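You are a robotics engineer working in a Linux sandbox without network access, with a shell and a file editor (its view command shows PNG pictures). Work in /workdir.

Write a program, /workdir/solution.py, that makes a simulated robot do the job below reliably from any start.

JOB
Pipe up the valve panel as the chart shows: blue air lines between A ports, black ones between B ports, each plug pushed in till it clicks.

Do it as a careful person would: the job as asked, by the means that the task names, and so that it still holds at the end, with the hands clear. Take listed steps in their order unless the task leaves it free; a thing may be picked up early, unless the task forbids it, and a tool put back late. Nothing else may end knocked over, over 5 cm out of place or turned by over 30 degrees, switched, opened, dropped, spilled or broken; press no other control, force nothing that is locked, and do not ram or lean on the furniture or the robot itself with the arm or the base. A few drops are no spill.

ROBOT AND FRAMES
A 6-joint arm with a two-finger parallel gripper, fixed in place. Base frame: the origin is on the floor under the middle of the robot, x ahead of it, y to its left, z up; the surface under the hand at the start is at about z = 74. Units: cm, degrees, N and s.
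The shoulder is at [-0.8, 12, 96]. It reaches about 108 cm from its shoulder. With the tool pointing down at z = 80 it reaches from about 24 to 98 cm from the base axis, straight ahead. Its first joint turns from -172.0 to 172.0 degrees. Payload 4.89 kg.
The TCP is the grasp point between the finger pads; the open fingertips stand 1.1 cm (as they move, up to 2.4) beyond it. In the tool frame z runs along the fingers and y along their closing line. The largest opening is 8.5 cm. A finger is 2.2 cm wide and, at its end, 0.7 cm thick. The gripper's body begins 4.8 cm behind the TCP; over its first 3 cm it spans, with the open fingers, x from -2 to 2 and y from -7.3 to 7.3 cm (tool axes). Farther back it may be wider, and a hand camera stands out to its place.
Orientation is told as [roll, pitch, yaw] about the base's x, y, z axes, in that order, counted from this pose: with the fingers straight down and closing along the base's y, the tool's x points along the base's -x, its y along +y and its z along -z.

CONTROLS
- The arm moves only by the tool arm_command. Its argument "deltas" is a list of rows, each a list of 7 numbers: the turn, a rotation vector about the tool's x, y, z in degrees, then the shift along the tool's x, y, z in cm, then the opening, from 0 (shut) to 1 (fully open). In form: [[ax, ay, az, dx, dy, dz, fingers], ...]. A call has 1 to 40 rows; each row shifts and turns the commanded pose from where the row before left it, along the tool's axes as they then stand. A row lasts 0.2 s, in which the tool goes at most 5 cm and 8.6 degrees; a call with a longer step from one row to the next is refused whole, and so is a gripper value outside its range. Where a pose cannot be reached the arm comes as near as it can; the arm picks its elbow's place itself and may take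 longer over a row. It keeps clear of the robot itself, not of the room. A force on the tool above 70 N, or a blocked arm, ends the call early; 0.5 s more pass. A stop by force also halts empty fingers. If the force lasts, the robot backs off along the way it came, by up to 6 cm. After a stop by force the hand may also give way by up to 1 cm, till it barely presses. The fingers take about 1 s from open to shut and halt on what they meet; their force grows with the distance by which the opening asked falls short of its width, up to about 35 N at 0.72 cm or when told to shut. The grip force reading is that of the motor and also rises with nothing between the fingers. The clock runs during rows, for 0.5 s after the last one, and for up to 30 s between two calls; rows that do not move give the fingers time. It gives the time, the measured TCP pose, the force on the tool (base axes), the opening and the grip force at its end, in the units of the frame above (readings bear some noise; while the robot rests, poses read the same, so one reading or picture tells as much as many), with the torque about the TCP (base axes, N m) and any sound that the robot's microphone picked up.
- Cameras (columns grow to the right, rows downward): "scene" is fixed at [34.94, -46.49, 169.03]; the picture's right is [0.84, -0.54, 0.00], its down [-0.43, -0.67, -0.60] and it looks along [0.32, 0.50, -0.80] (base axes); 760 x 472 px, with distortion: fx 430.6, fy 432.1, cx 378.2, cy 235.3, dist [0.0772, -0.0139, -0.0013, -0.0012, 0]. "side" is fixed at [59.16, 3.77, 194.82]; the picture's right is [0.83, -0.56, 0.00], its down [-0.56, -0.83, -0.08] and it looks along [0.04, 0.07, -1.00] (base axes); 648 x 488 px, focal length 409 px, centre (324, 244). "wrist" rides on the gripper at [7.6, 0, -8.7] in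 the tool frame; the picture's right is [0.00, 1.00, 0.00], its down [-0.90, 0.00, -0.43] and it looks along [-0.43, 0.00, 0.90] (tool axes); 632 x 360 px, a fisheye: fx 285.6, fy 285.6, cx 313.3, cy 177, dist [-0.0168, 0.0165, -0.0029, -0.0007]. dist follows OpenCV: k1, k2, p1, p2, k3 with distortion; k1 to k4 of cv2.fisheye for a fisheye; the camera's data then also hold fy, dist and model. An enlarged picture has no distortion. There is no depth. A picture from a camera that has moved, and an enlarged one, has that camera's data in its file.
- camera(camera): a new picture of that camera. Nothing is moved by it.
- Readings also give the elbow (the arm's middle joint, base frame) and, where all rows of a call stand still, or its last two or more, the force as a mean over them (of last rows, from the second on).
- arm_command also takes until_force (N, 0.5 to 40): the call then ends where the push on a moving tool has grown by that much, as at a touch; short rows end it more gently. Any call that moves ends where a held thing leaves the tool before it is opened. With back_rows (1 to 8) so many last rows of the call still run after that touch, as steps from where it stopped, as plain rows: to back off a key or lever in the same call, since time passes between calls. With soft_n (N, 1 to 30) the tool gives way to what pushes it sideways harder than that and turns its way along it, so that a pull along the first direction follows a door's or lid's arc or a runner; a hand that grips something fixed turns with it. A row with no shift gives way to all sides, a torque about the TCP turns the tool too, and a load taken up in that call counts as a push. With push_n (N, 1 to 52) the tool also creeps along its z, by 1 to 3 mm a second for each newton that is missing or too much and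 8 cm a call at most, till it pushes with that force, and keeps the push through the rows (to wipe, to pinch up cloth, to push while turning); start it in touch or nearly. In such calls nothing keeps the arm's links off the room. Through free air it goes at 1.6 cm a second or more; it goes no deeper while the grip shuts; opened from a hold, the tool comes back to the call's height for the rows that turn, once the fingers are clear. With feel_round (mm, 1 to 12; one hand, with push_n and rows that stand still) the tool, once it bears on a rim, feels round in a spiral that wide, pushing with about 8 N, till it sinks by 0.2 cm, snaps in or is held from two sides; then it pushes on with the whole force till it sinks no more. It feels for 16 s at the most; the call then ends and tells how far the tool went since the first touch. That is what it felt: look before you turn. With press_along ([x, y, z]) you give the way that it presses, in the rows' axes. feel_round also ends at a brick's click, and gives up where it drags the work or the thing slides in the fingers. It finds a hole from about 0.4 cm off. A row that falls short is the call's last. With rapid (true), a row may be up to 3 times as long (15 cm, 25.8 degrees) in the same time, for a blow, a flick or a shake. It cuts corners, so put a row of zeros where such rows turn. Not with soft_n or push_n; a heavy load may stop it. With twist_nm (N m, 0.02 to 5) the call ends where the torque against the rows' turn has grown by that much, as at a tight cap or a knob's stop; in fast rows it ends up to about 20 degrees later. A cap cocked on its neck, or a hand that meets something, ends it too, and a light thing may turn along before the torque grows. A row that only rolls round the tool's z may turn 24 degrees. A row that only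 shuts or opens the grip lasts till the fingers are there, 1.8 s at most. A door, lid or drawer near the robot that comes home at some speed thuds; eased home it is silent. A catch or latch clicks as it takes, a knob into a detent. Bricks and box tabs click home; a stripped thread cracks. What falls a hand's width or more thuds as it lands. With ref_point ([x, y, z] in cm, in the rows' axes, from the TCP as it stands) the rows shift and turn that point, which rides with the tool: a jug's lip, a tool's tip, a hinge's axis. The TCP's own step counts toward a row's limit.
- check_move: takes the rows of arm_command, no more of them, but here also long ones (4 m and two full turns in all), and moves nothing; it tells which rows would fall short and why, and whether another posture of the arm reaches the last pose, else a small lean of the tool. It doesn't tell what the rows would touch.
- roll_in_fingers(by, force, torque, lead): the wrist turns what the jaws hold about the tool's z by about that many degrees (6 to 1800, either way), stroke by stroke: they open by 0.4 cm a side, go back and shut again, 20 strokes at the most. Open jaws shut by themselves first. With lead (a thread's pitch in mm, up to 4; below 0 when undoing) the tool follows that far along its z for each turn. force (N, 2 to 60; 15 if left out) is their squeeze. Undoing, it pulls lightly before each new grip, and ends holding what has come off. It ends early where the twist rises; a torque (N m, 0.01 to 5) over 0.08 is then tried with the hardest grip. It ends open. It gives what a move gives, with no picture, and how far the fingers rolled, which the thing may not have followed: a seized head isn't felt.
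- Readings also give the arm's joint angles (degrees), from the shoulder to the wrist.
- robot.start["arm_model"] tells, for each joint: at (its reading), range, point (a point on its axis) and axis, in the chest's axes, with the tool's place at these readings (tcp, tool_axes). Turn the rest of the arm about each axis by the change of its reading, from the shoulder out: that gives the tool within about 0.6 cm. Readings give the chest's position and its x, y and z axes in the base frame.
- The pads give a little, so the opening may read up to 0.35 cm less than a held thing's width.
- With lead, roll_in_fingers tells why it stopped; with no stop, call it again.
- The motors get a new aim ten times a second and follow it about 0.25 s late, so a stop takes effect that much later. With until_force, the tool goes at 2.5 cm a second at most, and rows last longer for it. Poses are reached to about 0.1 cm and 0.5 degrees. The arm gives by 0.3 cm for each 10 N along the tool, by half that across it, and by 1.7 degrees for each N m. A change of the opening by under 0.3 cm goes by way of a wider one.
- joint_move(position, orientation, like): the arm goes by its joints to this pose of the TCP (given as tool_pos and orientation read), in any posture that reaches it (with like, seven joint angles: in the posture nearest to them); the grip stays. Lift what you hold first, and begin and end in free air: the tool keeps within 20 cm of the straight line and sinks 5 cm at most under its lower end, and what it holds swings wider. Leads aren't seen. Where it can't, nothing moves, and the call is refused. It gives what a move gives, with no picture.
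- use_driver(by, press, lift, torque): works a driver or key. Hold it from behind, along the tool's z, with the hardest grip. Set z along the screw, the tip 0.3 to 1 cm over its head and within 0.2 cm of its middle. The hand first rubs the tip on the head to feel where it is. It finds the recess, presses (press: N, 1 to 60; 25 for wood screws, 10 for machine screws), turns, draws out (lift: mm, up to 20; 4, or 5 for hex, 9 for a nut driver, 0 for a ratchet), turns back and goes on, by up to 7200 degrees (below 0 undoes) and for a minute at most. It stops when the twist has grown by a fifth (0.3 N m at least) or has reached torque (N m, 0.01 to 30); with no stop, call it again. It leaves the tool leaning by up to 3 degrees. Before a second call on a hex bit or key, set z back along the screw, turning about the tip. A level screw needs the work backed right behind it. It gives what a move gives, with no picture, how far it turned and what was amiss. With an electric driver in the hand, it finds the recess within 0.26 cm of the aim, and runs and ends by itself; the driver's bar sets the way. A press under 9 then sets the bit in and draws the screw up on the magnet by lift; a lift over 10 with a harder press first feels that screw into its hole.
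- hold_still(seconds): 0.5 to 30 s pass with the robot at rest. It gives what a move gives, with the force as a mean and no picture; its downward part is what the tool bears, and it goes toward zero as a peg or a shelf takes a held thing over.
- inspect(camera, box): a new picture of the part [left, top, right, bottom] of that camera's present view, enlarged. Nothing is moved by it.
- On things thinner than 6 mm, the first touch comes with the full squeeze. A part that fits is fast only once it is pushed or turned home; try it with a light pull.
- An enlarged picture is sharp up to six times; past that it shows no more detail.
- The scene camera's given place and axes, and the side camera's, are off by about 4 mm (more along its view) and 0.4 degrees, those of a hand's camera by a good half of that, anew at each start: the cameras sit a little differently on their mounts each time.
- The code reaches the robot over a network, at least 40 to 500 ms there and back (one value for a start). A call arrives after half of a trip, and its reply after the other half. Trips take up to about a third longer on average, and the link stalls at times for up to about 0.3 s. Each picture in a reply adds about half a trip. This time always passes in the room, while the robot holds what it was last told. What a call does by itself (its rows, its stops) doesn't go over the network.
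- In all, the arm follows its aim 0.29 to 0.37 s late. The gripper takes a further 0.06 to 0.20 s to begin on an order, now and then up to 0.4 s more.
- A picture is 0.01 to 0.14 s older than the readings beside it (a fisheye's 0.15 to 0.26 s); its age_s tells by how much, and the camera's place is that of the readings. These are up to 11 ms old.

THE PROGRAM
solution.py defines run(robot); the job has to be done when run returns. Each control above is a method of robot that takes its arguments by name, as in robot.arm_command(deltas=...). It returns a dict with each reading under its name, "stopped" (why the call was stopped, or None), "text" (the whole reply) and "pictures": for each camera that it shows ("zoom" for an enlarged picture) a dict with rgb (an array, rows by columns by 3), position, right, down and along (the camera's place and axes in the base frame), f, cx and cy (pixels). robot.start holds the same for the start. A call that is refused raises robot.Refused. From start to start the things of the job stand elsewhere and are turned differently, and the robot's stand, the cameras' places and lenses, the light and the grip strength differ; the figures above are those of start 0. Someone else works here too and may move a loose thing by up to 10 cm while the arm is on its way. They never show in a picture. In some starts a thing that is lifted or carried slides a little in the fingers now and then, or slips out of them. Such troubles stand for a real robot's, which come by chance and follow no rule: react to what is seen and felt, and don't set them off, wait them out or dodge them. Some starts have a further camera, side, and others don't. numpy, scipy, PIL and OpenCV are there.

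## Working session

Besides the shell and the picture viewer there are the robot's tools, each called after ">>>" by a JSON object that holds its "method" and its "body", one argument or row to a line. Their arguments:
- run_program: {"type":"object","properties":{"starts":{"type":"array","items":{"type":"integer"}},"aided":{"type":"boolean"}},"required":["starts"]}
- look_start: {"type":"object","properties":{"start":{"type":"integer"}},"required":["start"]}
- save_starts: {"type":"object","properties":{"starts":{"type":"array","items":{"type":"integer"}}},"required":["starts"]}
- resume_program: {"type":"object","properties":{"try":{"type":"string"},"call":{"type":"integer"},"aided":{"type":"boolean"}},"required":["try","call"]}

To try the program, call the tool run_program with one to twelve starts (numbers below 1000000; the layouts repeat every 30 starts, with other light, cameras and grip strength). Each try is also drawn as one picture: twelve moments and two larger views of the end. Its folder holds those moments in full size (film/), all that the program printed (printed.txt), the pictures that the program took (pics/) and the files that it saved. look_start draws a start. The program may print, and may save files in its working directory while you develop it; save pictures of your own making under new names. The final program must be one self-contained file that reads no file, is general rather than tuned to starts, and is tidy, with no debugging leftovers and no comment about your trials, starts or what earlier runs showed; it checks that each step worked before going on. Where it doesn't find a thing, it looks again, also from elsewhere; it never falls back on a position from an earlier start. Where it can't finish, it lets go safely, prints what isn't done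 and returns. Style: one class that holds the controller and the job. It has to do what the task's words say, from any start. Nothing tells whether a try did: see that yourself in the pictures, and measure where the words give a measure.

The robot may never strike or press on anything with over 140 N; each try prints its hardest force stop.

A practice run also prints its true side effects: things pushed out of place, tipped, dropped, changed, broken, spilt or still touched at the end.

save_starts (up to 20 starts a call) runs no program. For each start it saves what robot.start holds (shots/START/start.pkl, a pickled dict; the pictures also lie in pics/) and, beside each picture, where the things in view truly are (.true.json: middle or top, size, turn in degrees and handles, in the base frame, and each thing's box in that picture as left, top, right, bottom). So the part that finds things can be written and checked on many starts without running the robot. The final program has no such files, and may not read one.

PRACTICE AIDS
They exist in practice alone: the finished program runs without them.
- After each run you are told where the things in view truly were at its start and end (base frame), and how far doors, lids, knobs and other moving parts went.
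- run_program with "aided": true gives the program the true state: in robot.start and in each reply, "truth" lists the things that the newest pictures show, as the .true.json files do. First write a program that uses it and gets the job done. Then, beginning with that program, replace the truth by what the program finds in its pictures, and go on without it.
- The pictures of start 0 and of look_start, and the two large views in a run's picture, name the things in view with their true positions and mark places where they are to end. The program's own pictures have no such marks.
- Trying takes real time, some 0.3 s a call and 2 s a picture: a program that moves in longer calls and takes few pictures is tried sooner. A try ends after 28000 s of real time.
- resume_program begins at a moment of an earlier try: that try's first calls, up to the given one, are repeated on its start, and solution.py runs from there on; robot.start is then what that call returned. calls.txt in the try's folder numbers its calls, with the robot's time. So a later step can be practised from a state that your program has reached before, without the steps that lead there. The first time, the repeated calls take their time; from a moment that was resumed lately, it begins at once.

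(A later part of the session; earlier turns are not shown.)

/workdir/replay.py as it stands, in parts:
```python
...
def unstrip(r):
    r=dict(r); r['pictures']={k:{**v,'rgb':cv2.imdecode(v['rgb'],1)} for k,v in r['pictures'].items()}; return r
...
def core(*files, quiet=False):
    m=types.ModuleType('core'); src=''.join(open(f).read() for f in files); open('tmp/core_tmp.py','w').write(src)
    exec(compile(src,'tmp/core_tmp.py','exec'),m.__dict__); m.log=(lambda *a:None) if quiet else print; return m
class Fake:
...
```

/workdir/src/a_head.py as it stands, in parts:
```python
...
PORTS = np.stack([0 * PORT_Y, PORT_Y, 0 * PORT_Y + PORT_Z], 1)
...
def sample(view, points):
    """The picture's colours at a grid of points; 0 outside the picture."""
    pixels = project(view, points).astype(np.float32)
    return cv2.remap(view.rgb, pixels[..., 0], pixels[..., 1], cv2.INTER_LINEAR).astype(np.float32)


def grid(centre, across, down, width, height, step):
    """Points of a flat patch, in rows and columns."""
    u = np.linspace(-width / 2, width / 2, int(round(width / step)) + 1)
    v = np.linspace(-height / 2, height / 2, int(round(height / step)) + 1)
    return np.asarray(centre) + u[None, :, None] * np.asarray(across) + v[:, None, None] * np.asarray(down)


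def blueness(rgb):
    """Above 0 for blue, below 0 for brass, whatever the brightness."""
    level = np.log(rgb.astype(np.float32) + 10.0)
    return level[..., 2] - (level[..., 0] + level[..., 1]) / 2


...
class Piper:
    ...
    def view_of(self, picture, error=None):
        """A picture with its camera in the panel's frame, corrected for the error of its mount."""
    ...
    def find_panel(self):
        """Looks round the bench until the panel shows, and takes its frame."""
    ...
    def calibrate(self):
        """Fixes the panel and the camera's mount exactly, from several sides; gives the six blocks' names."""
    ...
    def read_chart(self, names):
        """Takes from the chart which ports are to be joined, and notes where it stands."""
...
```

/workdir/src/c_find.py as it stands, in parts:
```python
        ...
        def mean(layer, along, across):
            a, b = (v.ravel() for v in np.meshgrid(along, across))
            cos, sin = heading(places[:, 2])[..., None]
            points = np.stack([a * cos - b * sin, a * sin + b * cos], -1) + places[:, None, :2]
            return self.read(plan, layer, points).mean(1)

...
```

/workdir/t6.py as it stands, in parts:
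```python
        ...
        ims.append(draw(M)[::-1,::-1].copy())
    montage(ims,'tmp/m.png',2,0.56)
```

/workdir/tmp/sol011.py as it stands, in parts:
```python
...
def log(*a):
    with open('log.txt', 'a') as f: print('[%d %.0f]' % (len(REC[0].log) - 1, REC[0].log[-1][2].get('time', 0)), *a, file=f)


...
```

```bash
cd /workdir; cat src/b_map.py src/c_find.py src/dev_rec.py src/dev_run.py; cat build.sh showlog.sh; cat replay.py; ls runs | tail -20
```

```text
    # ---------------------------------------------------------------- mapping the bench

    def hidden(self, view):
        """The pixels in which the fixtures or the open fingers hide the bench."""
        mask = np.zeros(view.rgb.shape[:2], np.uint8)
        position, axes = self.measured(view.reading)
        half = view.reading["gripper_width"] / 2
        ahead = 1.2 + 1.3 * np.sqrt(max(1 - (half / 4.3) ** 2, 0))
        solids = [corners(box) for box in self.fixtures]
        solids += [position + corners(np.array(box)) @ axes.T for side in (-1, 1) for box in (
            [(-1.3, side * (half - 0.2), -3.0), (1.3, side * (half + 1.9), ahead + 0.15)],
            [(-2.1, side * (half - 1.5), -6.0), (2.1, side * 8.0, ahead - 3.4)])]
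        for solid in solids:
            if ((solid - view.eye) @ view.axes[2]).min() > 0.5:
                outline = np.clip(project(view, solid), -3e4, 3e4).astype(np.int32)
                cv2.fillConvexPoly(mask, cv2.convexHull(outline), 1)
        return mask

    def colours(self, view, points, step):
        """Per point: how blue, black and brass it is, whether it is in sight, and how much blue light it gives."""
        pixels = project(view, points).astype(np.float32)
        seen = cv2.remap(1 - self.hidden(view), pixels[..., 0], pixels[..., 1], cv2.INTER_NEAREST) > 0
        seen = ndimage.binary_erosion(seen, border_value=1)
        if seen.sum() < 400:
            return np.zeros(seen.shape + (5,), np.float32)
        level = np.log(sample(view, points) + 8.0)
        light, tint = level.mean(-1), level[..., 2] - level[..., :2].mean(-1)
        pale = seen & (light >= np.percentile(light[seen], 55))
        bench = seen & (light > np.median(light[pale]) - 0.4) & (np.abs(tint - np.median(tint[pale])) < 0.1)
        coarse = (level.shape[1] // 8, level.shape[0] // 8)
        blurred = [cv2.GaussianBlur(cv2.resize(layer.astype(np.float32), coarse, interpolation=cv2.INTER_AREA),
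                                    (0, 0), 0.2 / step) for layer in (bench, bench * light, bench * tint)]
        usual = [(total + 1e-3 * np.median(layer[pale])) / (blurred[0] + 1e-3)
                 for total, layer in zip(blurred[1:], (light, tint))]
        light, tint = (layer - cv2.resize(mean, layer.shape[::-1]) for layer, mean in zip((light, tint), usual))
        blue, brass = ramp(tint, 0.35, 0.7), ramp(tint, -0.2, -0.45)
        black = ramp(light, -0.4, -0.8) * ramp(tint, 0.5, 0.3) * (1 - brass)
        glow = np.exp(light) * np.maximum(tint, 0)
        return np.dstack([blue, black, brass, np.ones_like(blue), glow]).astype(np.float32) * seen[..., None]

    def mosaic(self, views, low, high, step):
        """A plan of the bench between two corners; each point comes from the view most nearly above it."""
        x, y = np.arange(low[0], high[0], step), np.arange(low[1], high[1], step)
        points = np.dstack(np.broadcast_arrays(x[:, None], y[None, :], BENCH + 0.5))
        layers, slant = np.zeros(points.shape[:2] + (5,), np.float32), np.full(points.shape[:2], np.inf)
        for view in views:
            size = len(view.rgb)
            outline = on_plane(view, [(0, 0), (0, size), (size, 0), (size, size)], 2, BENCH + 0.5)[:, :2]
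            first, last = (np.maximum((edge - low) / step, 0).astype(int) for edge in (outline.min(0), outline.max(0)))
            window = np.s_[first[0]:last[0], first[1]:last[1]]
            if min(points[window].shape[:2]) < 16:
                continue
            colours = self.colours(view, points[window], step)
            away = np.linalg.norm(points[window][..., :2] - view.eye[:2], axis=-1)
            better = (colours[..., SEEN] > 0) & (away < slant[window])
            layers[window][better], slant[window][better] = colours[better], away[better]
        plan = SimpleNamespace(layers=layers, low=np.array(low, float), step=step, views=views)
        plan.plugs = self.find_plugs(plan)
        thick = cv2.distanceTransform((layers[..., BRASS] > 0.5).astype(np.uint8), cv2.DIST_L2, 5) * step > 0.55
        plan.fittings = cKDTree(plan.low + step * np.argwhere(thick))    # brass that is no plug's pin
        return plan

    def survey(self, spots):
        """Makes a fresh plan of the bench round spots."""
        self.opening = 1.0
        spots, views = list(spots), []
        while spots:
            spots.sort(key=lambda spot: np.linalg.norm(self.pose()[:2] - spot))
            pose = self.viewpoint(spots.pop(0), (42, 38, 34, 30))
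            if pose is not None:
                self.travel(pose)
                views.append(self.look(SURVEY_BOX))
        self.plan = self.mosaic(views, (-36, -68), (36, 68), 0.08)
        dump('plan', self.plan)

    @staticmethod
    def read(plan, layer, points):
        return ndimage.map_coordinates(layer, np.moveaxis((points - plan.low) / plan.step, -1, 0), order=1)

    def plug_fit(self, plan, colour, places):
        """How well a plug of that colour fits at places (x, y, heading); 1 at best."""
        def mean(layer, along, across):
            a, b = (v.ravel() for v in np.meshgrid(along, across))
            cos, sin = heading(places[:, 2])[..., None]
            points = np.stack([a * cos - b * sin, a * sin + b * cos], -1) + places[:, None, :2]
            return self.read(plan, layer, points).mean(1)

        own, brass = plan.layers[..., colour], plan.layers[..., BRASS]
        body = mean(own, np.linspace(-1.4, 1.0, 9), np.linspace(-0.5, 0.5, 5))
        flanks = mean(own, np.linspace(-1.4, 1.0, 7), (-0.95, -0.75, 0.75, 0.95))
        ends = mean(own, (-1.85, -1.65, 1.25, 1.45), (-0.55, -0.45, 0.45, 0.55))
        pin = mean(brass, np.linspace(1.3, 2.2, 5), (-0.18, 0.0, 0.18))
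        beyond = mean(brass, np.linspace(2.0, 3.6, 5), (-1.0, -0.65, 0.65, 1.0))
        hose = mean(own, np.linspace(-3.3, -2.5, 3), (-0.1, 0.1))
        return 0.55 * body - 0.25 * flanks - 0.15 * ends + 0.35 * pin - 0.6 * beyond + 0.1 * hose

    def find_plugs(self, plan):
        """The loose plugs on a plan, the clearest first."""
        plugs = []
        for colour in (BLUE, BLACK):
            solid = ndimage.binary_closing(plan.layers[..., colour] > 0.5, iterations=int(round(0.1 / plan.step)))
            depth = cv2.distanceTransform(solid.astype(np.uint8), cv2.DIST_L2, 5) * plan.step
            pins = cv2.distanceTransform((plan.layers[..., BRASS] < 0.5).astype(np.uint8), cv2.DIST_L2, 5) * plan.step
            cores, count = ndimage.label((depth > 0.4) & (depth < 1.2) & (pins < 2.2))
            for core in ndimage.center_of_mass(cores > 0, cores, range(1, count + 1)):
                place = np.r_[plan.low + plan.step * np.array(core), 0.0]
                for shifts, turns in ((np.linspace(-0.6, 0.6, 5), np.arange(0, 360, 12)),
                                      (np.linspace(-0.3, 0.3, 7), np.linspace(-9, 9, 7)),
                                      (np.linspace(-0.08, 0.08, 5), np.linspace(-3, 3, 7))):
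                    places = place + np.stack(np.meshgrid(shifts, shifts, turns), -1).reshape(-1, 3)
                    fits = self.plug_fit(plan, colour, places)
                    place = places[np.argmax(fits)]
                if fits.max() > 0.55 and not (-4 < place[0] < 3 and abs(place[1]) < 25):
                    plugs.append(SimpleNamespace(colour=colour, at=place[:2], heading=wrapped(place[2]), fit=fits.max()))
        plugs.sort(key=lambda plug: -plug.fit)
        return [plug for i, plug in enumerate(plugs)
                if all(np.linalg.norm(plug.at - other.at) > 1.1 for other in plugs[:i])]

    @staticmethod
    def tail(plug):
        """Where a plug's hose begins and which way it runs."""
        return np.r_[plug.at - PLUG_HALF * heading(plug.heading), plug.heading + 180]

    def trace(self, colour, start, plugs):
        """Follows a hose from start (x, y, heading): its way, and the one of plugs that it ends in, or None."""
        plan = self.plan
        own, other = (np.minimum(1.2 * cv2.GaussianBlur(plan.layers[..., layer], (0, 0), 0.1 / plan.step), 1)
                      for layer in (colour, 1 - colour))
        likely = np.maximum.reduce([own, 0.6 * other, 0.6 * plan.layers[..., BRASS], 0.55 * (1 - plan.layers[..., SEEN])])
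        turns = np.linspace(-28, 28, 15)
        shifts = np.linspace(-0.6, 0.6, 7)[:, None] * heading(start[2] + 90)
        states = np.array([(*(start[:2] + shift), start[2] + turn, 0.0) for shift in shifts for turn in (-12, 0, 12)])
        costs, ways = np.zeros(len(states)), states[:, None, :2]
        least, best = 40.0, None
        for length in np.arange(0.5, HOSE_LENGTH + 4, 0.5):
            angles = states[:, 2:3] + turns
            points = states[:, None, :2] + 0.5 * np.moveaxis(heading(angles), 0, -1)
            total = (costs[:, None] + 3 * (1 - self.read(plan, likely, points)) ** 2
                     + (turns / 30) ** 2 + ((turns - states[:, 3:]) / 20) ** 2).ravel()
            order = np.argsort(total)[:6000]
            states = np.dstack([points, angles, np.broadcast_to(turns, angles.shape)]).reshape(-1, 4)[order]
            cells = np.round(states[:, :3] / (0.25, 0.25, 8.0)) @ (1e6, 1e3, 1.0)
            keep = np.sort(np.unique(cells, return_index=True)[1])[:1200]
            states, costs = states[keep], total[order[keep]]
            ways = np.concatenate([ways[order[keep] // len(turns)], states[:, None, :2]], 1)
            if length < HOSE_LENGTH:
                open_way = ways[0]
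            for plug in plugs:
                end = self.tail(plug)
                final = (costs + np.sum((states[:, :2] - end[:2]) ** 2, 1) / 0.5 ** 2
                         + (wrapped(states[:, 2] - end[2] - 180) / 20) ** 2 + (length - HOSE_LENGTH) ** 2)
                if final.min() < least:
                    least, best = final.min(), (ways[np.argmin(final)], plug)
        log('   trace', colour, start, least)
        astray = np.cumsum(self.read(plan, likely, open_way) < 0.3) > 2
        return best or (open_way[~astray], None)

    def loose_lines(self):
        """The lines on the plan, each with its colour, its way and the one or two plugs found on it."""
        lines, plugs = [], list(self.plan.plugs)
        while plugs:
            plug = plugs.pop(0)
            way, mate = self.trace(plug.colour, self.tail(plug), [other for other in plugs if other.colour == plug.colour])
            plugs = [other for other in plugs if other is not mate]
            lines.append(SimpleNamespace(colour=plug.colour, way=way, plugs=[plug] + [mate] * (mate is not None)))
        return lines

    def times_covered(self, line, lines):
        """How often other lines cross over a line; where both have one colour, that counts half."""
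        glow = ndimage.maximum_filter(self.plan.layers[..., GLOW], 3)
        count = 0.0
        for other in lines:
            if other is line:
                continue
            blue, black = (resampled([one.plugs[0].at, *one.way, *(plug.at for plug in one.plugs[1:])], 0.1)
                           for one in sorted((line, other), key=lambda one: one.colour))
            shine = self.read(self.plan, glow, blue)
            crossings, number = ndimage.label(cKDTree(black).query(blue)[0] < 0.3)
            for crossing in range(1, number + 1):
                upper = BLACK if shine[crossings == crossing].min() < 0.6 * np.median(shine) else BLUE
                count += 0.5 if other.colour == line.colour else upper == other.colour
        return count

    def room(self, spots, line=None):
        """How far spots are from anything on the plan but line, and from what the plan doesn't show."""
        layers = self.plan.layers[::3, ::3]
        taken = (layers[..., :SEEN].max(-1) > 0.6) | (layers[..., SEEN] < 0.5)
        points = self.plan.low + 3 * self.plan.step * np.argwhere(taken)
        if line is not None:
            points = points[cKDTree([*line.way, *(plug.at for plug in line.plugs)]).query(points)[0] > 1.2]
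        return cKDTree(points).query(spots)[0]


class Recorder:
    def __init__(self, robot):
        self._r = robot; self.start = robot.start; self.Refused = robot.Refused; self.log = [('start', {}, self._strip(robot.start))]
    def _strip(self, r):
        r = dict(r)
        r['pictures'] = {k: {**v, 'rgb': cv2.imencode('.png', np.ascontiguousarray(v['rgb']))[1]} for k, v in r.get('pictures', {}).items()}
        return r
    def __getattr__(self, n):
        def call(**k):
            r = getattr(self._r, n)(**k); self.log.append((n, k, self._strip(r))); return r
        return call
    def save(self):
        import pickle; pickle.dump(self.log, open('log.pkl', 'wb'))


def log(*a):
    with open('log.txt', 'a') as f: print('[%d %.0f]' % (len(REC[0].log) - 1, REC[0].log[-1][2].get('time', 0)), *a, file=f)


def dump(name, plan):
    L = plan.layers; im = np.full(L.shape[:2] + (3,), 235., np.float32) * np.where(L[..., 3:4] > 0, 1, 0.6)
    for k, c in enumerate([(255, 80, 0), (0, 0, 0), (0, 150, 255)]): im = im * (1 - L[..., k:k + 1]) + L[..., k:k + 1] * np.array(c)
    im = im.astype(np.uint8)
    px = lambda p: tuple(np.round((np.array(p) - plan.low) / plan.step)[::-1].astype(int).tolist())
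    for q in plan.plugs: cv2.line(im, px(q.at - 2.3 * heading(q.heading)), px(q.at + 2.3 * heading(q.heading)), (0, 200, 0), 2)
    cv2.imwrite('%s_%04d.png' % (name, len(REC[0].log) - 1), im[::-1, ::-1])


def dev_scene(p): p.robot.camera(camera='scene')


REC = []
def run(robot):
    np.set_printoptions(precision=2, suppress=True, linewidth=200)
    rec = Recorder(robot); REC[:] = [rec]
    try:
        p = Piper(rec)
        p.work()
    finally:
        rec.save()
cat src/a_head.py src/b_map.py src/c_find.py src/d_job.py src/dev_rec.py src/dev_run.py > solution.py; python3 -m py_compile solution.py
sed 's/namespace//g; s/array//g; s/np.float64//g; s/np.float32//g; s/colour=//g; s/heading=//g; s/at=//g; s/fit=//g; s/[()]//g; s/  */ /g' runs/$1/log.txt | sed -E 's/([0-9]\.[0-9]{2})[0-9]+/\1/g' | cut -c1-${2:-170}
import pickle, cv2, numpy as np, importlib.util, sys, types
np.set_printoptions(precision=2, suppress=True, linewidth=170)
def unstrip(r):
    r=dict(r); r['pictures']={k:{**v,'rgb':cv2.imdecode(v['rgb'],1)} for k,v in r['pictures'].items()}; return r
def loadlog(d): return pickle.load(open(f'runs/{d}/log.pkl','rb'))
def core(*files, quiet=False):
    m=types.ModuleType('core'); src=''.join(open(f).read() for f in files); open('tmp/core_tmp.py','w').write(src)
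    exec(compile(src,'tmp/core_tmp.py','exec'),m.__dict__); m.log=(lambda *a:None) if quiet else print; return m
class Fake:
    Refused=type('Refused',(Exception,),{})
    def __init__(s,d): s.log=loadlog(d); s.start=unstrip(s.log[0][2]); s.i=1
    def __getattr__(s,n):
        def call(**k):
            name,kk,r=s.log[s.i]; assert name==n,(s.i,name,n); s.i+=1; return unstrip(r)
        return call
009_start21
009_start6
010_start1
010_start11
010_start16
010_start21
010_start22
010_start26
010_start4
010_start7
011_start11
011_start16
011_start4
012_start11
012_start4
012_start6
013_start1
013_start11
013_start22
013_start4
```

```bash
cd /workdir; ls -lt *.py tmp | head -30; cat t15.py; sh showlog.sh 013_start11 | tail -30
```

```text
-rw-r--r-- 1 agent agent 64922 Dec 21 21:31 solution.py
-rw-r--r-- 1 agent agent  2410 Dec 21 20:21 t15.py
-rw-r--r-- 1 agent agent  1749 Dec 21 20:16 t14.py
-rw-r--r-- 1 agent agent   593 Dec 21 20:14 t13.py
-rw-r--r-- 1 agent agent  1212 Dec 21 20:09 t12.py
-rw-r--r-- 1 agent agent  1982 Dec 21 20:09 t11.py
-rw-r--r-- 1 agent agent   664 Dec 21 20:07 t10.py
-rw-r--r-- 1 agent agent  1260 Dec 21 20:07 t9.py
-rw-r--r-- 1 agent agent   723 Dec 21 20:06 t8.py
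-rw-r--r-- 1 agent agent   365 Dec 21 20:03 pics.py
-rw-r--r-- 1 agent agent  1212 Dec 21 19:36 t7.py
-rw-r--r-- 1 agent agent  1166 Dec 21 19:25 t6.py
-rw-r--r-- 1 agent agent  1140 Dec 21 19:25 t5.py
-rw-r--r-- 1 agent agent   869 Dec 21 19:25 replay.py
-rw-r--r-- 1 agent agent  2877 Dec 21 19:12 t4.py
-rw-r--r-- 1 agent agent   615 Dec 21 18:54 t3.py
-rw-r--r-- 1 agent agent  2440 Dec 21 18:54 ba.py
-rw-r--r-- 1 agent agent   456 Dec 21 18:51 t2.py
-rw-r--r-- 1 agent agent   681 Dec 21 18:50 t1.py
-rw-r--r-- 1 agent agent  1901 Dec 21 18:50 cam.py
-rw-r--r-- 1 agent agent  1256 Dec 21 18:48 lib.py
-rw-r--r-- 1 agent agent   866 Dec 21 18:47 montage.py

tmp:
total 211516
-rw-r--r-- 1 agent agent     33614 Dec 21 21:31 core_tmp.py
-rw-r--r-- 1 agent agent    180672 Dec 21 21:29 m.png
-rw-r--r-- 1 agent agent    958571 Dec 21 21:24 m2.png
-rw-r--r-- 1 agent agent 119104635 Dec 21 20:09 holds.pkl
-rw-r--r-- 1 agent agent     41507 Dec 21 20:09 sol011.py
from replay import *
import t6,json,itertools
from scipy.spatial.transform import Rotation
m=core('src/a_head.py','src/b_map.py','src/c_find.py','src/d_job.py',quiet=True); m.dump=lambda *a:None; m.dev_scene=lambda p:None
p0,V=t6.setup('010_start4')
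for d in (1,4,7,11,16,22,26,21):
    q,_=t6.setup(f'010_start{d}'); q.__class__=m.Piper; print(d,q.hub(),q.turn)
class Kin:
    Refused=type('R',(Exception,),{})
    def __init__(s,start): s.start=start; s.p=np.array(start['tool_pos']); s.R=m.FINGERS_DOWN.copy(); s.bad=[]; s.n=[]
    def arm_command(s,deltas,**k):
        assert len(deltas)<=40; s.n.append(len(deltas))
        for r in deltas:
            assert np.linalg.norm(r[:3])<8.6 and np.linalg.norm(r[3:6])<5,r
            s.p=s.p+s.R@r[3:6]; s.R=s.R@Rotation.from_rotvec(r[:3],degrees=True).as_matrix()
            P=s.piper; pos=P.frame().T@(s.p-P.origin); ax=P.frame().T@s.R
            pose=np.array([*pos,np.degrees(np.arctan2(-ax[0,1],ax[1,1])),np.degrees(np.arctan2(ax[2,0],-ax[2,2]))])
            c=P.clearance(pose,8.5*r[6])
            if c<0.3: s.bad.append((round(c,1),pose.round(0)))
        return dict(tool_pos=s.p,orientation=Rotation.from_matrix(s.R@m.FINGERS_DOWN).as_euler('xyz',degrees=True),stopped=None,gripper_width=1.4,force=[0,0,0])
if __name__=='__main__':
  for dist,turn,y in itertools.product((51.5,62),(-45,0,45),(0,)):
    k=Kin(p0.robot.start); p=m.Piper(k); k.piper=p; p.mount=p0.mount
    p.set_frame([*(np.array([6,0])+dist*m.heading(turn)),0],turn); p.fixtures=np.concatenate([m.PANEL,m.CHART+(0,4,0)])
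    p.move([-12,0,100,0,0]); k.bad=[]
    print('==',dist,turn)
    for s in [*m.LEFT_SIDE,*(m.LEFT_SIDE*(1,-1)),*m.WHOLE_BENCH]+[(-15,y) for y in (-20,-8,0,4,11,20)]:
        v=p.viewpoint(s,(42,38,34,30))
        if v is None: print('none',s); continue
        eye=v[:3]+m.attitude(*v[3:])@p.mount[0]
        if np.linalg.norm(eye[:2]-s)>13 or eye[2]<112: print('  far',s,eye,v[4])
        p.travel(v)
        if k.bad: print('   bad travel',s,len(k.bad),k.bad[len(k.bad)//2]); k.bad=[]
    p.opening=0
    for g,spot,side in (((15,40,76.5,20,0),(-18,17),1),((19,-24,76.5,0,0),(-18,-30),-1),((5,45,76.5,-30,0),(-15,-12),-1),((0,-33,76.5,-30,0),(-21,14),1),((-18,30,76.5,90,0),(-21,33),1)):
        p.move(g); k.bad=[]; k.n=[]
        p.lay_out(np.array(spot,float),side,m.LINE_LENGTH,0.5)
        print(g,k.n,p.pose(),len(k.bad),k.bad[len(k.bad)//2:][:1])
[609 1466] push True [ -1.53 -13.77 79.41] [-3.68 0.57 0. ] True
[610 1467] pull [ -1.56 -13.78 79.38] [ 5.57 0.54 -1.53]
[614 1475] resync [ 0.19 -0.46 0.14] 0.00
[616 1479] resync [-0.07 0.48 -0.43] 0.00
[618 1483] resync [-0.14 -0.44 0.14] 0.01
[619 0] trace 0 [ 6.78 -36.47 187. ] 4.44
[619 0] trace 1 [ 4.49 -30.89 181. ] 4.17
[619 0] options [6.2, 1, [ 1.15, -34.8 ], 8.1, 1, 'hose']
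[619 0] line 7, 11 7 [1.09, 1, 11, [-21. , -0.9], -6.42, -1, 7, [-18. , -31.1]]
[620 1490] resync [ 0.25 0.1 -0.28] 0.00
[621 0] pick 1, [ 1.26, -34.82], 2.0, 0.96 0.09, 0.0 [ 0.56 -34.84 76.75 2. 0. ]
[627 1501] shut 1.4 [ 0.57 -34.85 76.73] [-0.13 0.12 0.37]
[633 1528] laid [ 0.73 -34.89 121.9 0. 0. ] [-18. -31.1] 1.4
[634 1531] resync [-0.18 0.01 0.24] 0.00
[635 0] hold 1.58 2.42 0.83
[638 1536] pre 7 [-1.79 -6.1 79.68 0. 0. ] [-3.47 -6.09 79.67] 1.4
[639 1540] push True [-1.68 -6.08 79.69] [-0.71 -0.42 -0.7 ] True
[640 1542] pull [-1.72 -6.1 79.65] [ 4.59 0.47 -0.06]
[646 1553] resync [-0.04 -0.31 -0.39] 0.01
[647 0] trace 1 [ -2.12 -5.6 180. ] 11.47
[647 0] mate 7 [1, [-12.76, -23.86], -89.0, 0.96]
[648 1560] resync [0.2 0.18 0.38] 0.00
[649 0] pick 1, [-12.84, -23.93], -89.0, 0.96 0.0, 0.0 [-12.85 -23.23 76.5 -89. 0. ]
[652 1567] shut 1.4 [-12.74 -23.19 76.5 ] [0.32 0.06 1.18]
[655 0] hold 1.5 2.34 0.83
[659 1579] pre 11 [ -1.84 -22.9 79.45 0. 0. ] [ -3.6 -22.85 79.37] 1.4
[660 1584] push True [ -1.59 -22.88 79.49] [-1.48 1.49 -0.5 ] True
[661 1586] pull [ -1.63 -22.88 79.46] [ 5.04 2.86 -0.75]
[665 1594] resync [-0.07 -0.21 -0.29] 0.00
[667 1597] resync [0.19 0.36 0.24] 0.00
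```

```bash
cd /workdir; cat t6.py; cat > t16.py <<'EOF'
from replay import *
import re
m=core('src/a_head.py','src/b_map.py','src/c_find.py','src/d_job.py',quiet=True); m.dump=lambda *a:None
def piper(d):
    f=Fake(d); p=m.Piper(f); p.find_panel(); p.read_chart(p.calibrate()); return p,f
ims=[]
for d in ('013_start11','013_start4','013_start22','013_start1'):
    try: p,f=piper(d)
    except Exception as e: print(d,'ERR',repr(e)); continue
    idx=[i for i,l in enumerate(f.log) if l[0]=='inspect'][-2:]
    for i in idx:
        r=unstrip(f.log[i][2]); p.reading=[l[2] for l in f.log[:i] if 'tool_pos' in l[2]][-1]
        v=p.view_of(r['pictures']['zoom']); print(d,i,v.eye)
        ports=range(6) if v.eye[1]>0 else range(6,12)
        row=[]
        for port in ports:
            pin=m.grid(m.PORTS[port]-(2.0,0,0),(0,1,0),(-1,0,0),2.4,6,0.02)
            row.append(m.sample(v,pin).astype(np.uint8))
            s=m.grid(m.PORTS[port]-(0.5,0,0),(0,1,0),(-1,0,0),0.3,2.0,0.1)
            print(port,m.blueness(m.sample(v,s)).mean(1))
        ims.append(np.hstack(row))
cv2.imwrite('tmp/m.png',np.vstack([np.hstack(ims[i:i+2]) for i in range(0,len(ims),2)])[...,::-1])
EOF
python3 t16.py
```

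```text
from replay import *
from montage import montage
import time,os
m=core('src/a_head.py','src/b_map.py',quiet=True)
def setup(d):
    fn=f'tmp/sv_{d}.pkl'
    if os.path.exists(fn):
        st=pickle.load(open(fn,'rb')); p=m.Piper.__new__(m.Piper); p.__dict__.update(st[0]); p.robot=types.SimpleNamespace(start=st[2]); return p,st[1]
    f=Fake(d); p=m.Piper(f); p.find_panel(); p.calibrate()
    V=[]
    for n,k,r in f.log[f.i:]:
        if n=='arm_command': p.reading=r
        elif n=='inspect': V.append(p.view_of(unstrip(r)['pictures']['zoom']))
    st=dict(p.__dict__); del st['robot']; pickle.dump((st,V,f.start),open(fn,'wb'))
    return p,V
def draw(M):
    L=M.layers; im=np.full(L.shape[:2]+(3,),235.,np.float32)*np.where(L[...,3:]>0,1,0.6)
    for k,c in enumerate([(255,80,0),(0,0,0),(0,150,255)]): im=im*(1-L[...,k:k+1])+L[...,k:k+1]*np.array(c)
    return im.astype(np.uint8)
if __name__=='__main__':
    ims=[]
    for d in (1,4,7,11,16,22,26,21):
        p,V=setup(f'010_start{d}'); t=time.time()
        M=p.mosaic(V[1:],(-36,-68),(36,68),0.08); print(time.time()-t)
        ims.append(draw(M)[::-1,::-1].copy())
    montage(ims,'tmp/m.png',2,0.56)
013_start11 666 [ -9.05  11.78 105.69]
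0 [ 0.65  0.66  0.04 -0.29 -0.16 -0.12 -0.18 -0.18 -0.09 -0.08 -0.08 -0.08 -0.08 -0.06 -0.07 -0.06 -0.08 -0.08 -0.08 -0.08 -0.09]
1 [ 0.   -0.03 -0.11 -0.23  0.02  0.04  0.03  0.05  0.04  0.04  0.04  0.04  0.05  0.04  0.03  0.03  0.04  0.05  0.04  0.04  0.05]
2 [ 0.26  0.51 -0.01 -0.38 -0.43 -0.74 -0.81 -0.87 -0.86 -0.37  0.57  0.88  0.93  0.94  0.95  0.94  0.94  0.94  0.93  0.92  0.92]
3 [-0.01 -0.04 -0.17 -0.51 -0.03  0.04  0.04  0.06  0.06  0.07  0.04  0.04  0.05  0.06  0.05  0.03  0.03  0.03  0.05  0.04  0.05]
4 [ 0.55  0.43 -0.03 -0.36 -0.16 -0.12 -0.17 -0.17 -0.07 -0.06 -0.06 -0.05 -0.04 -0.04 -0.07 -0.07 -0.08 -0.08 -0.08 -0.08 -0.08]
5 [-0.02 -0.02 -0.1  -0.4  -0.05  0.04  0.05  0.04  0.04  0.04  0.04  0.04  0.05  0.03  0.04  0.04  0.03  0.03  0.04  0.04  0.04]
013_start11 668 [ -8.8  -11.67 106.2 ]
6 [0.84 0.67 0.38 0.42 0.79 0.88 0.88 0.88 0.89 0.89 0.88 0.87 0.88 0.88 0.86 0.85 0.87 0.86 0.86 0.87 0.87]
7 [-0.02 -0.03 -0.08 -0.19 -0.12  0.05  0.07  0.04  0.04  0.03  0.04  0.04  0.02  0.03  0.04  0.07  0.04  0.03  0.06  0.05  0.05]
8 [0.31 0.43 0.29 0.02 0.64 0.94 0.98 0.99 0.99 0.98 0.98 0.98 0.97 0.97 0.97 0.97 0.96 0.96 0.97 0.97 0.96]
9 [-0.02 -0.03 -0.16 -0.31 -0.11  0.03  0.05  0.07  0.07  0.07  0.04  0.03  0.04  0.07  0.04  0.03  0.05  0.04  0.05  0.05  0.04]
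10 [0.87 0.59 0.4  0.18 0.74 0.83 0.84 0.87 0.88 0.88 0.87 0.86 0.85 0.86 0.87 0.86 0.86 0.86 0.85 0.85 0.84]
11 [-0.04 -0.04 -0.13 -0.25 -0.18  0.06  0.04  0.04  0.04  0.05  0.04  0.04  0.04  0.02  0.02  0.02  0.04  0.03  0.01  0.02  0.02]
013_start4 373 [ -8.97  12.07 105.9 ]
0 [0.72 0.52 0.37 0.65 0.86 0.91 0.92 0.92 0.92 0.92 0.92 0.91 0.91 0.91 0.91 0.89 0.88 0.89 0.89 0.88 0.88]
1 [ 0.01 -0.02 -0.09 -0.18 -0.01  0.05  0.05  0.05  0.05  0.04  0.04  0.05  0.06  0.06  0.05  0.05  0.07  0.06  0.06  0.07  0.05]
2 [0.27 0.38 0.31 0.66 0.94 1.01 1.01 1.01 1.01 1.01 1.   0.99 0.99 0.98 0.98 0.99 0.98 0.98 0.98 0.98 0.98]
3 [ 0.01 -0.05 -0.17 -0.21  0.01  0.07  0.07  0.07  0.05  0.05  0.06  0.05  0.05  0.06  0.07  0.07  0.06  0.05  0.05  0.05  0.05]
4 [0.55 0.42 0.19 0.49 0.85 0.92 0.92 0.91 0.92 0.92 0.93 0.92 0.93 0.92 0.91 0.9  0.91 0.91 0.92 0.92 0.91]
5 [ 0.02 -0.03 -0.12 -0.21 -0.05  0.05  0.04  0.04  0.05  0.05  0.04  0.05  0.04  0.05  0.04  0.05  0.04  0.05  0.05  0.05  0.06]
013_start4 375 [ -9.03 -11.85 105.98]
6 [0.76 0.54 0.26 0.5  0.9  0.99 0.99 0.99 1.   0.99 0.99 0.98 0.98 0.97 0.96 0.97 0.97 0.98 0.98 0.98 0.97]
7 [ 0.   -0.01 -0.06 -0.12 -0.03  0.04  0.05  0.05  0.06  0.07  0.06  0.06  0.06  0.06  0.05  0.04  0.05  0.07  0.08  0.07  0.07]
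8 [0.27 0.4  0.21 0.49 0.92 0.99 0.99 1.   0.98 0.97 0.99 0.98 0.99 0.99 0.98 0.98 0.98 0.98 1.   0.99 0.99]
9 [ 0.   -0.04 -0.17 -0.26 -0.06  0.04  0.06  0.06  0.05  0.06  0.05  0.04  0.04  0.05  0.06  0.06  0.05  0.05  0.05  0.05  0.06]
10 [0.57 0.42 0.2  0.36 0.82 0.91 0.92 0.93 0.92 0.92 0.93 0.92 0.92 0.91 0.91 0.91 0.91 0.91 0.91 0.91 0.91]
11 [-0.01 -0.06 -0.17 -0.28 -0.11  0.03  0.04  0.05  0.05  0.06  0.05  0.06  0.05  0.05  0.05  0.06  0.06  0.06  0.05  0.05  0.06]
013_start22 376 [ -9.2   12.15 106.  ]
0 [0.8  0.57 0.29 0.67 0.93 0.98 0.99 0.99 0.98 0.98 0.97 0.97 0.96 0.96 0.98 0.98 0.98 0.98 0.97 0.96 0.95]
1 [ 0.   -0.05 -0.15 -0.2  -0.06  0.03  0.06  0.05  0.06  0.04  0.05  0.05  0.05  0.03  0.05  0.05  0.06  0.06  0.06  0.04  0.04]
2 [0.28 0.43 0.34 0.74 0.95 0.99 0.99 0.99 0.99 0.99 0.99 0.98 0.97 0.98 0.97 0.98 0.97 0.96 0.97 0.97 0.96]
3 [-0.   -0.06 -0.18 -0.31 -0.03  0.05  0.05  0.07  0.04  0.04  0.05  0.06  0.07  0.06  0.05  0.05  0.05  0.05  0.05  0.03  0.05]
4 [0.56 0.39 0.18 0.52 0.81 0.87 0.88 0.88 0.89 0.89 0.9  0.9  0.89 0.9  0.89 0.87 0.87 0.89 0.89 0.88 0.88]
5 [ 0.02 -0.02 -0.13 -0.31 -0.18  0.03  0.06  0.04  0.04  0.04  0.05  0.05  0.05  0.06  0.06  0.04  0.05  0.05  0.05  0.05  0.04]
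013_start22 378 [ -8.54 -12.1  106.11]
6 [0.72 0.68 0.37 0.37 0.83 0.97 0.99 0.97 0.97 0.96 0.96 0.97 0.96 0.96 0.95 0.95 0.96 0.96 0.96 0.96 0.95]
7 [-0.   -0.01 -0.06 -0.17 -0.15  0.03  0.04  0.03  0.04  0.05  0.05  0.07  0.06  0.05  0.05  0.05  0.05  0.04  0.06  0.05  0.08]
8 [0.24 0.35 0.29 0.26 0.79 0.94 0.96 0.97 0.96 0.94 0.95 0.94 0.94 0.95 0.95 0.95 0.94 0.95 0.95 0.96 0.95]
9 [ 0.   -0.02 -0.12 -0.21 -0.26  0.02  0.03  0.04  0.04  0.05  0.04  0.03  0.03  0.03  0.03  0.04  0.05  0.06  0.05  0.04  0.05]
10 [0.79 0.55 0.34 0.15 0.64 0.84 0.89 0.91 0.9  0.9  0.89 0.89 0.88 0.89 0.88 0.87 0.87 0.87 0.87 0.86 0.87]
11 [-0.03 -0.03 -0.1  -0.2  -0.33 -0.03  0.02  0.04  0.03  0.03  0.03  0.03  0.03  0.04  0.04  0.04  0.03  0.04  0.04  0.05  0.05]
013_start1 341 [ -8.99  12.11 105.79]
0 [0.71 0.62 0.43 0.57 0.89 0.98 0.98 0.99 0.99 1.   1.   0.99 0.99 0.99 0.99 0.97 0.98 0.97 0.97 0.97 0.96]
1 [ 0.02 -0.01 -0.08 -0.13 -0.03  0.06  0.07  0.08  0.08  0.07  0.07  0.06  0.07  0.05  0.06  0.07  0.08  0.07  0.06  0.07  0.08]
2 [0.26 0.38 0.36 0.56 0.89 0.97 0.98 0.99 0.99 0.99 0.99 0.99 0.98 0.97 0.98 0.99 0.97 0.97 0.97 0.97 0.96]
3 [ 0.02 -0.01 -0.12 -0.17 -0.03  0.06  0.06  0.07  0.07  0.08  0.08  0.08  0.08  0.07  0.07  0.07  0.08  0.07  0.07  0.07  0.08]
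4 [0.6  0.45 0.3  0.41 0.73 0.84 0.85 0.86 0.86 0.87 0.86 0.86 0.86 0.86 0.86 0.86 0.86 0.86 0.85 0.85 0.85]
5 [ 0.01 -0.02 -0.1  -0.18 -0.11  0.03  0.06  0.07  0.06  0.06  0.05  0.05  0.06  0.05  0.06  0.05  0.06  0.07  0.06  0.06  0.06]
013_start1 343 [ -8.77 -12.03 105.77]
6 [0.7  0.61 0.36 0.48 0.83 0.95 0.97 0.97 0.99 0.98 0.98 0.98 0.98 0.97 0.97 0.97 0.95 0.96 0.97 0.98 0.99]
7 [ 0.02  0.   -0.05 -0.13 -0.09  0.02  0.05  0.07  0.07  0.06  0.06  0.06  0.05  0.05  0.06  0.06  0.05  0.06  0.06  0.05  0.08]
8 [0.25 0.31 0.27 0.42 0.78 0.88 0.89 0.89 0.9  0.9  0.91 0.9  0.89 0.88 0.87 0.87 0.87 0.87 0.88 0.88 0.88]
9 [ 0.02 -0.01 -0.11 -0.22 -0.21  0.03  0.08  0.08  0.08  0.07  0.1   0.08  0.09  0.07  0.08  0.08  0.07  0.08  0.08  0.06  0.08]
10 [0.65 0.5  0.35 0.36 0.71 0.86 0.88 0.88 0.88 0.88 0.89 0.89 0.89 0.89 0.88 0.88 0.88 0.88 0.88 0.88 0.87]
11 [ 0.01 -0.03 -0.16 -0.25 -0.21 -0.    0.05  0.06  0.06  0.07  0.07  0.06  0.06  0.07  0.06  0.06  0.06  0.04  0.05  0.05  0.05]
```

View /workdir/tmp/m.png

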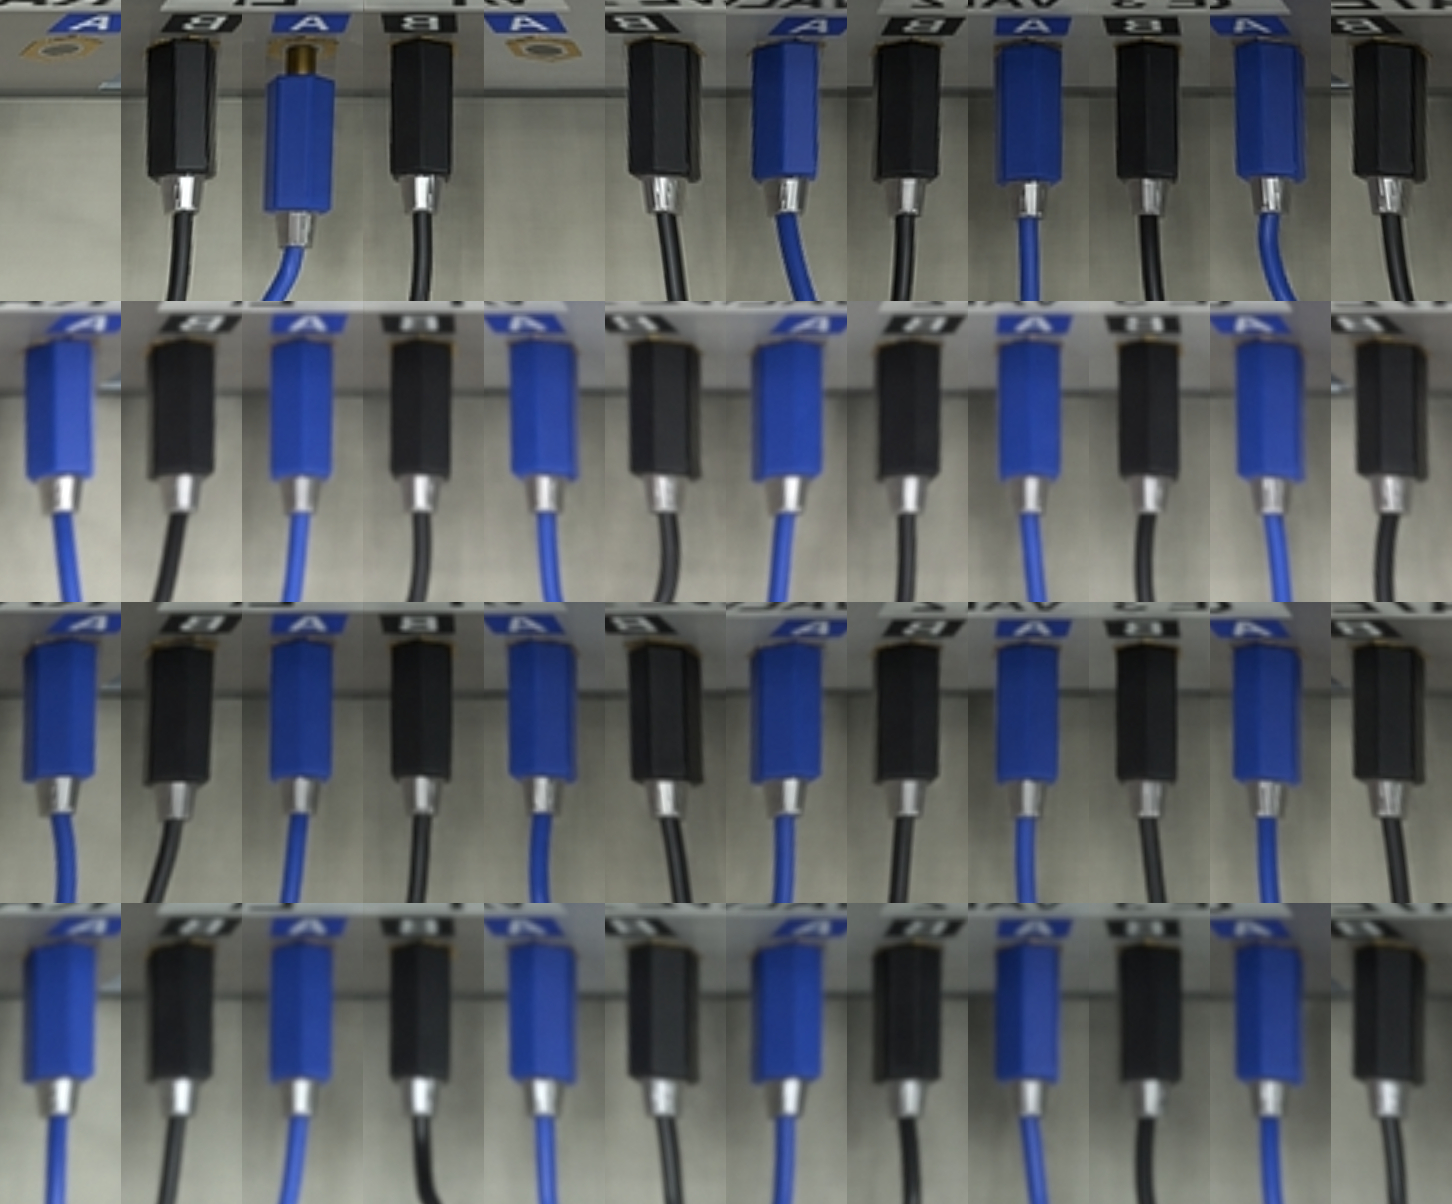

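```bash
cd /workdir; cat > t16.py <<'EOF'
from replay import *
from scipy import ndimage
m=core('src/a_head.py','src/b_map.py','src/c_find.py','src/d_job.py',quiet=True); m.dump=lambda *a:None
def piper(d):
    f=Fake(d); p=m.Piper(f); p.find_panel(); p.read_chart(p.calibrate()); return p,f
for d in ('013_start11','013_start4','013_start22','013_start1'):
    p,f=piper(d)
    idx=[i for i,l in enumerate(f.log) if l[0]=='inspect'][-2:]
    out=[]
    for i in idx:
        r=unstrip(f.log[i][2]); p.reading=[l[2] for l in f.log[:i] if 'tool_pos' in l[2]][-1]
        v=p.view_of(r['pictures']['zoom'])
        for port in (range(6) if v.eye[1]>0 else range(6,12)):
            s=m.grid(m.PORTS[port]+(-3.4,0,0.5),(0,1,0),(-1,0,0),0.5,2.4,0.02)
            red=np.log(m.sample(v,s)[...,0]+10).mean(1)
            g=ndimage.gaussian_filter1d(red,3,order=1)
            out.append(s[np.argmax(g),0,0])
    print(d,np.array(out))
EOF
python3 t16.py
```

```text
013_start11 [-3.66 -2.62 -3.32 -2.62 -4.1  -2.62 -2.66 -2.66 -2.74 -2.68 -2.64 -2.64]
013_start4 [-2.6  -2.56 -2.6  -2.58 -2.58 -2.56 -2.6  -2.58 -2.6  -2.6  -2.62 -2.58]
013_start22 [-2.6  -2.7  -2.62 -2.6  -2.6  -2.66 -2.62 -2.64 -2.66 -2.66 -2.66 -2.64]
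013_start1 [-2.6  -2.6  -2.6  -2.58 -2.62 -2.6  -2.6  -2.62 -2.62 -2.62 -2.62 -2.62]
```

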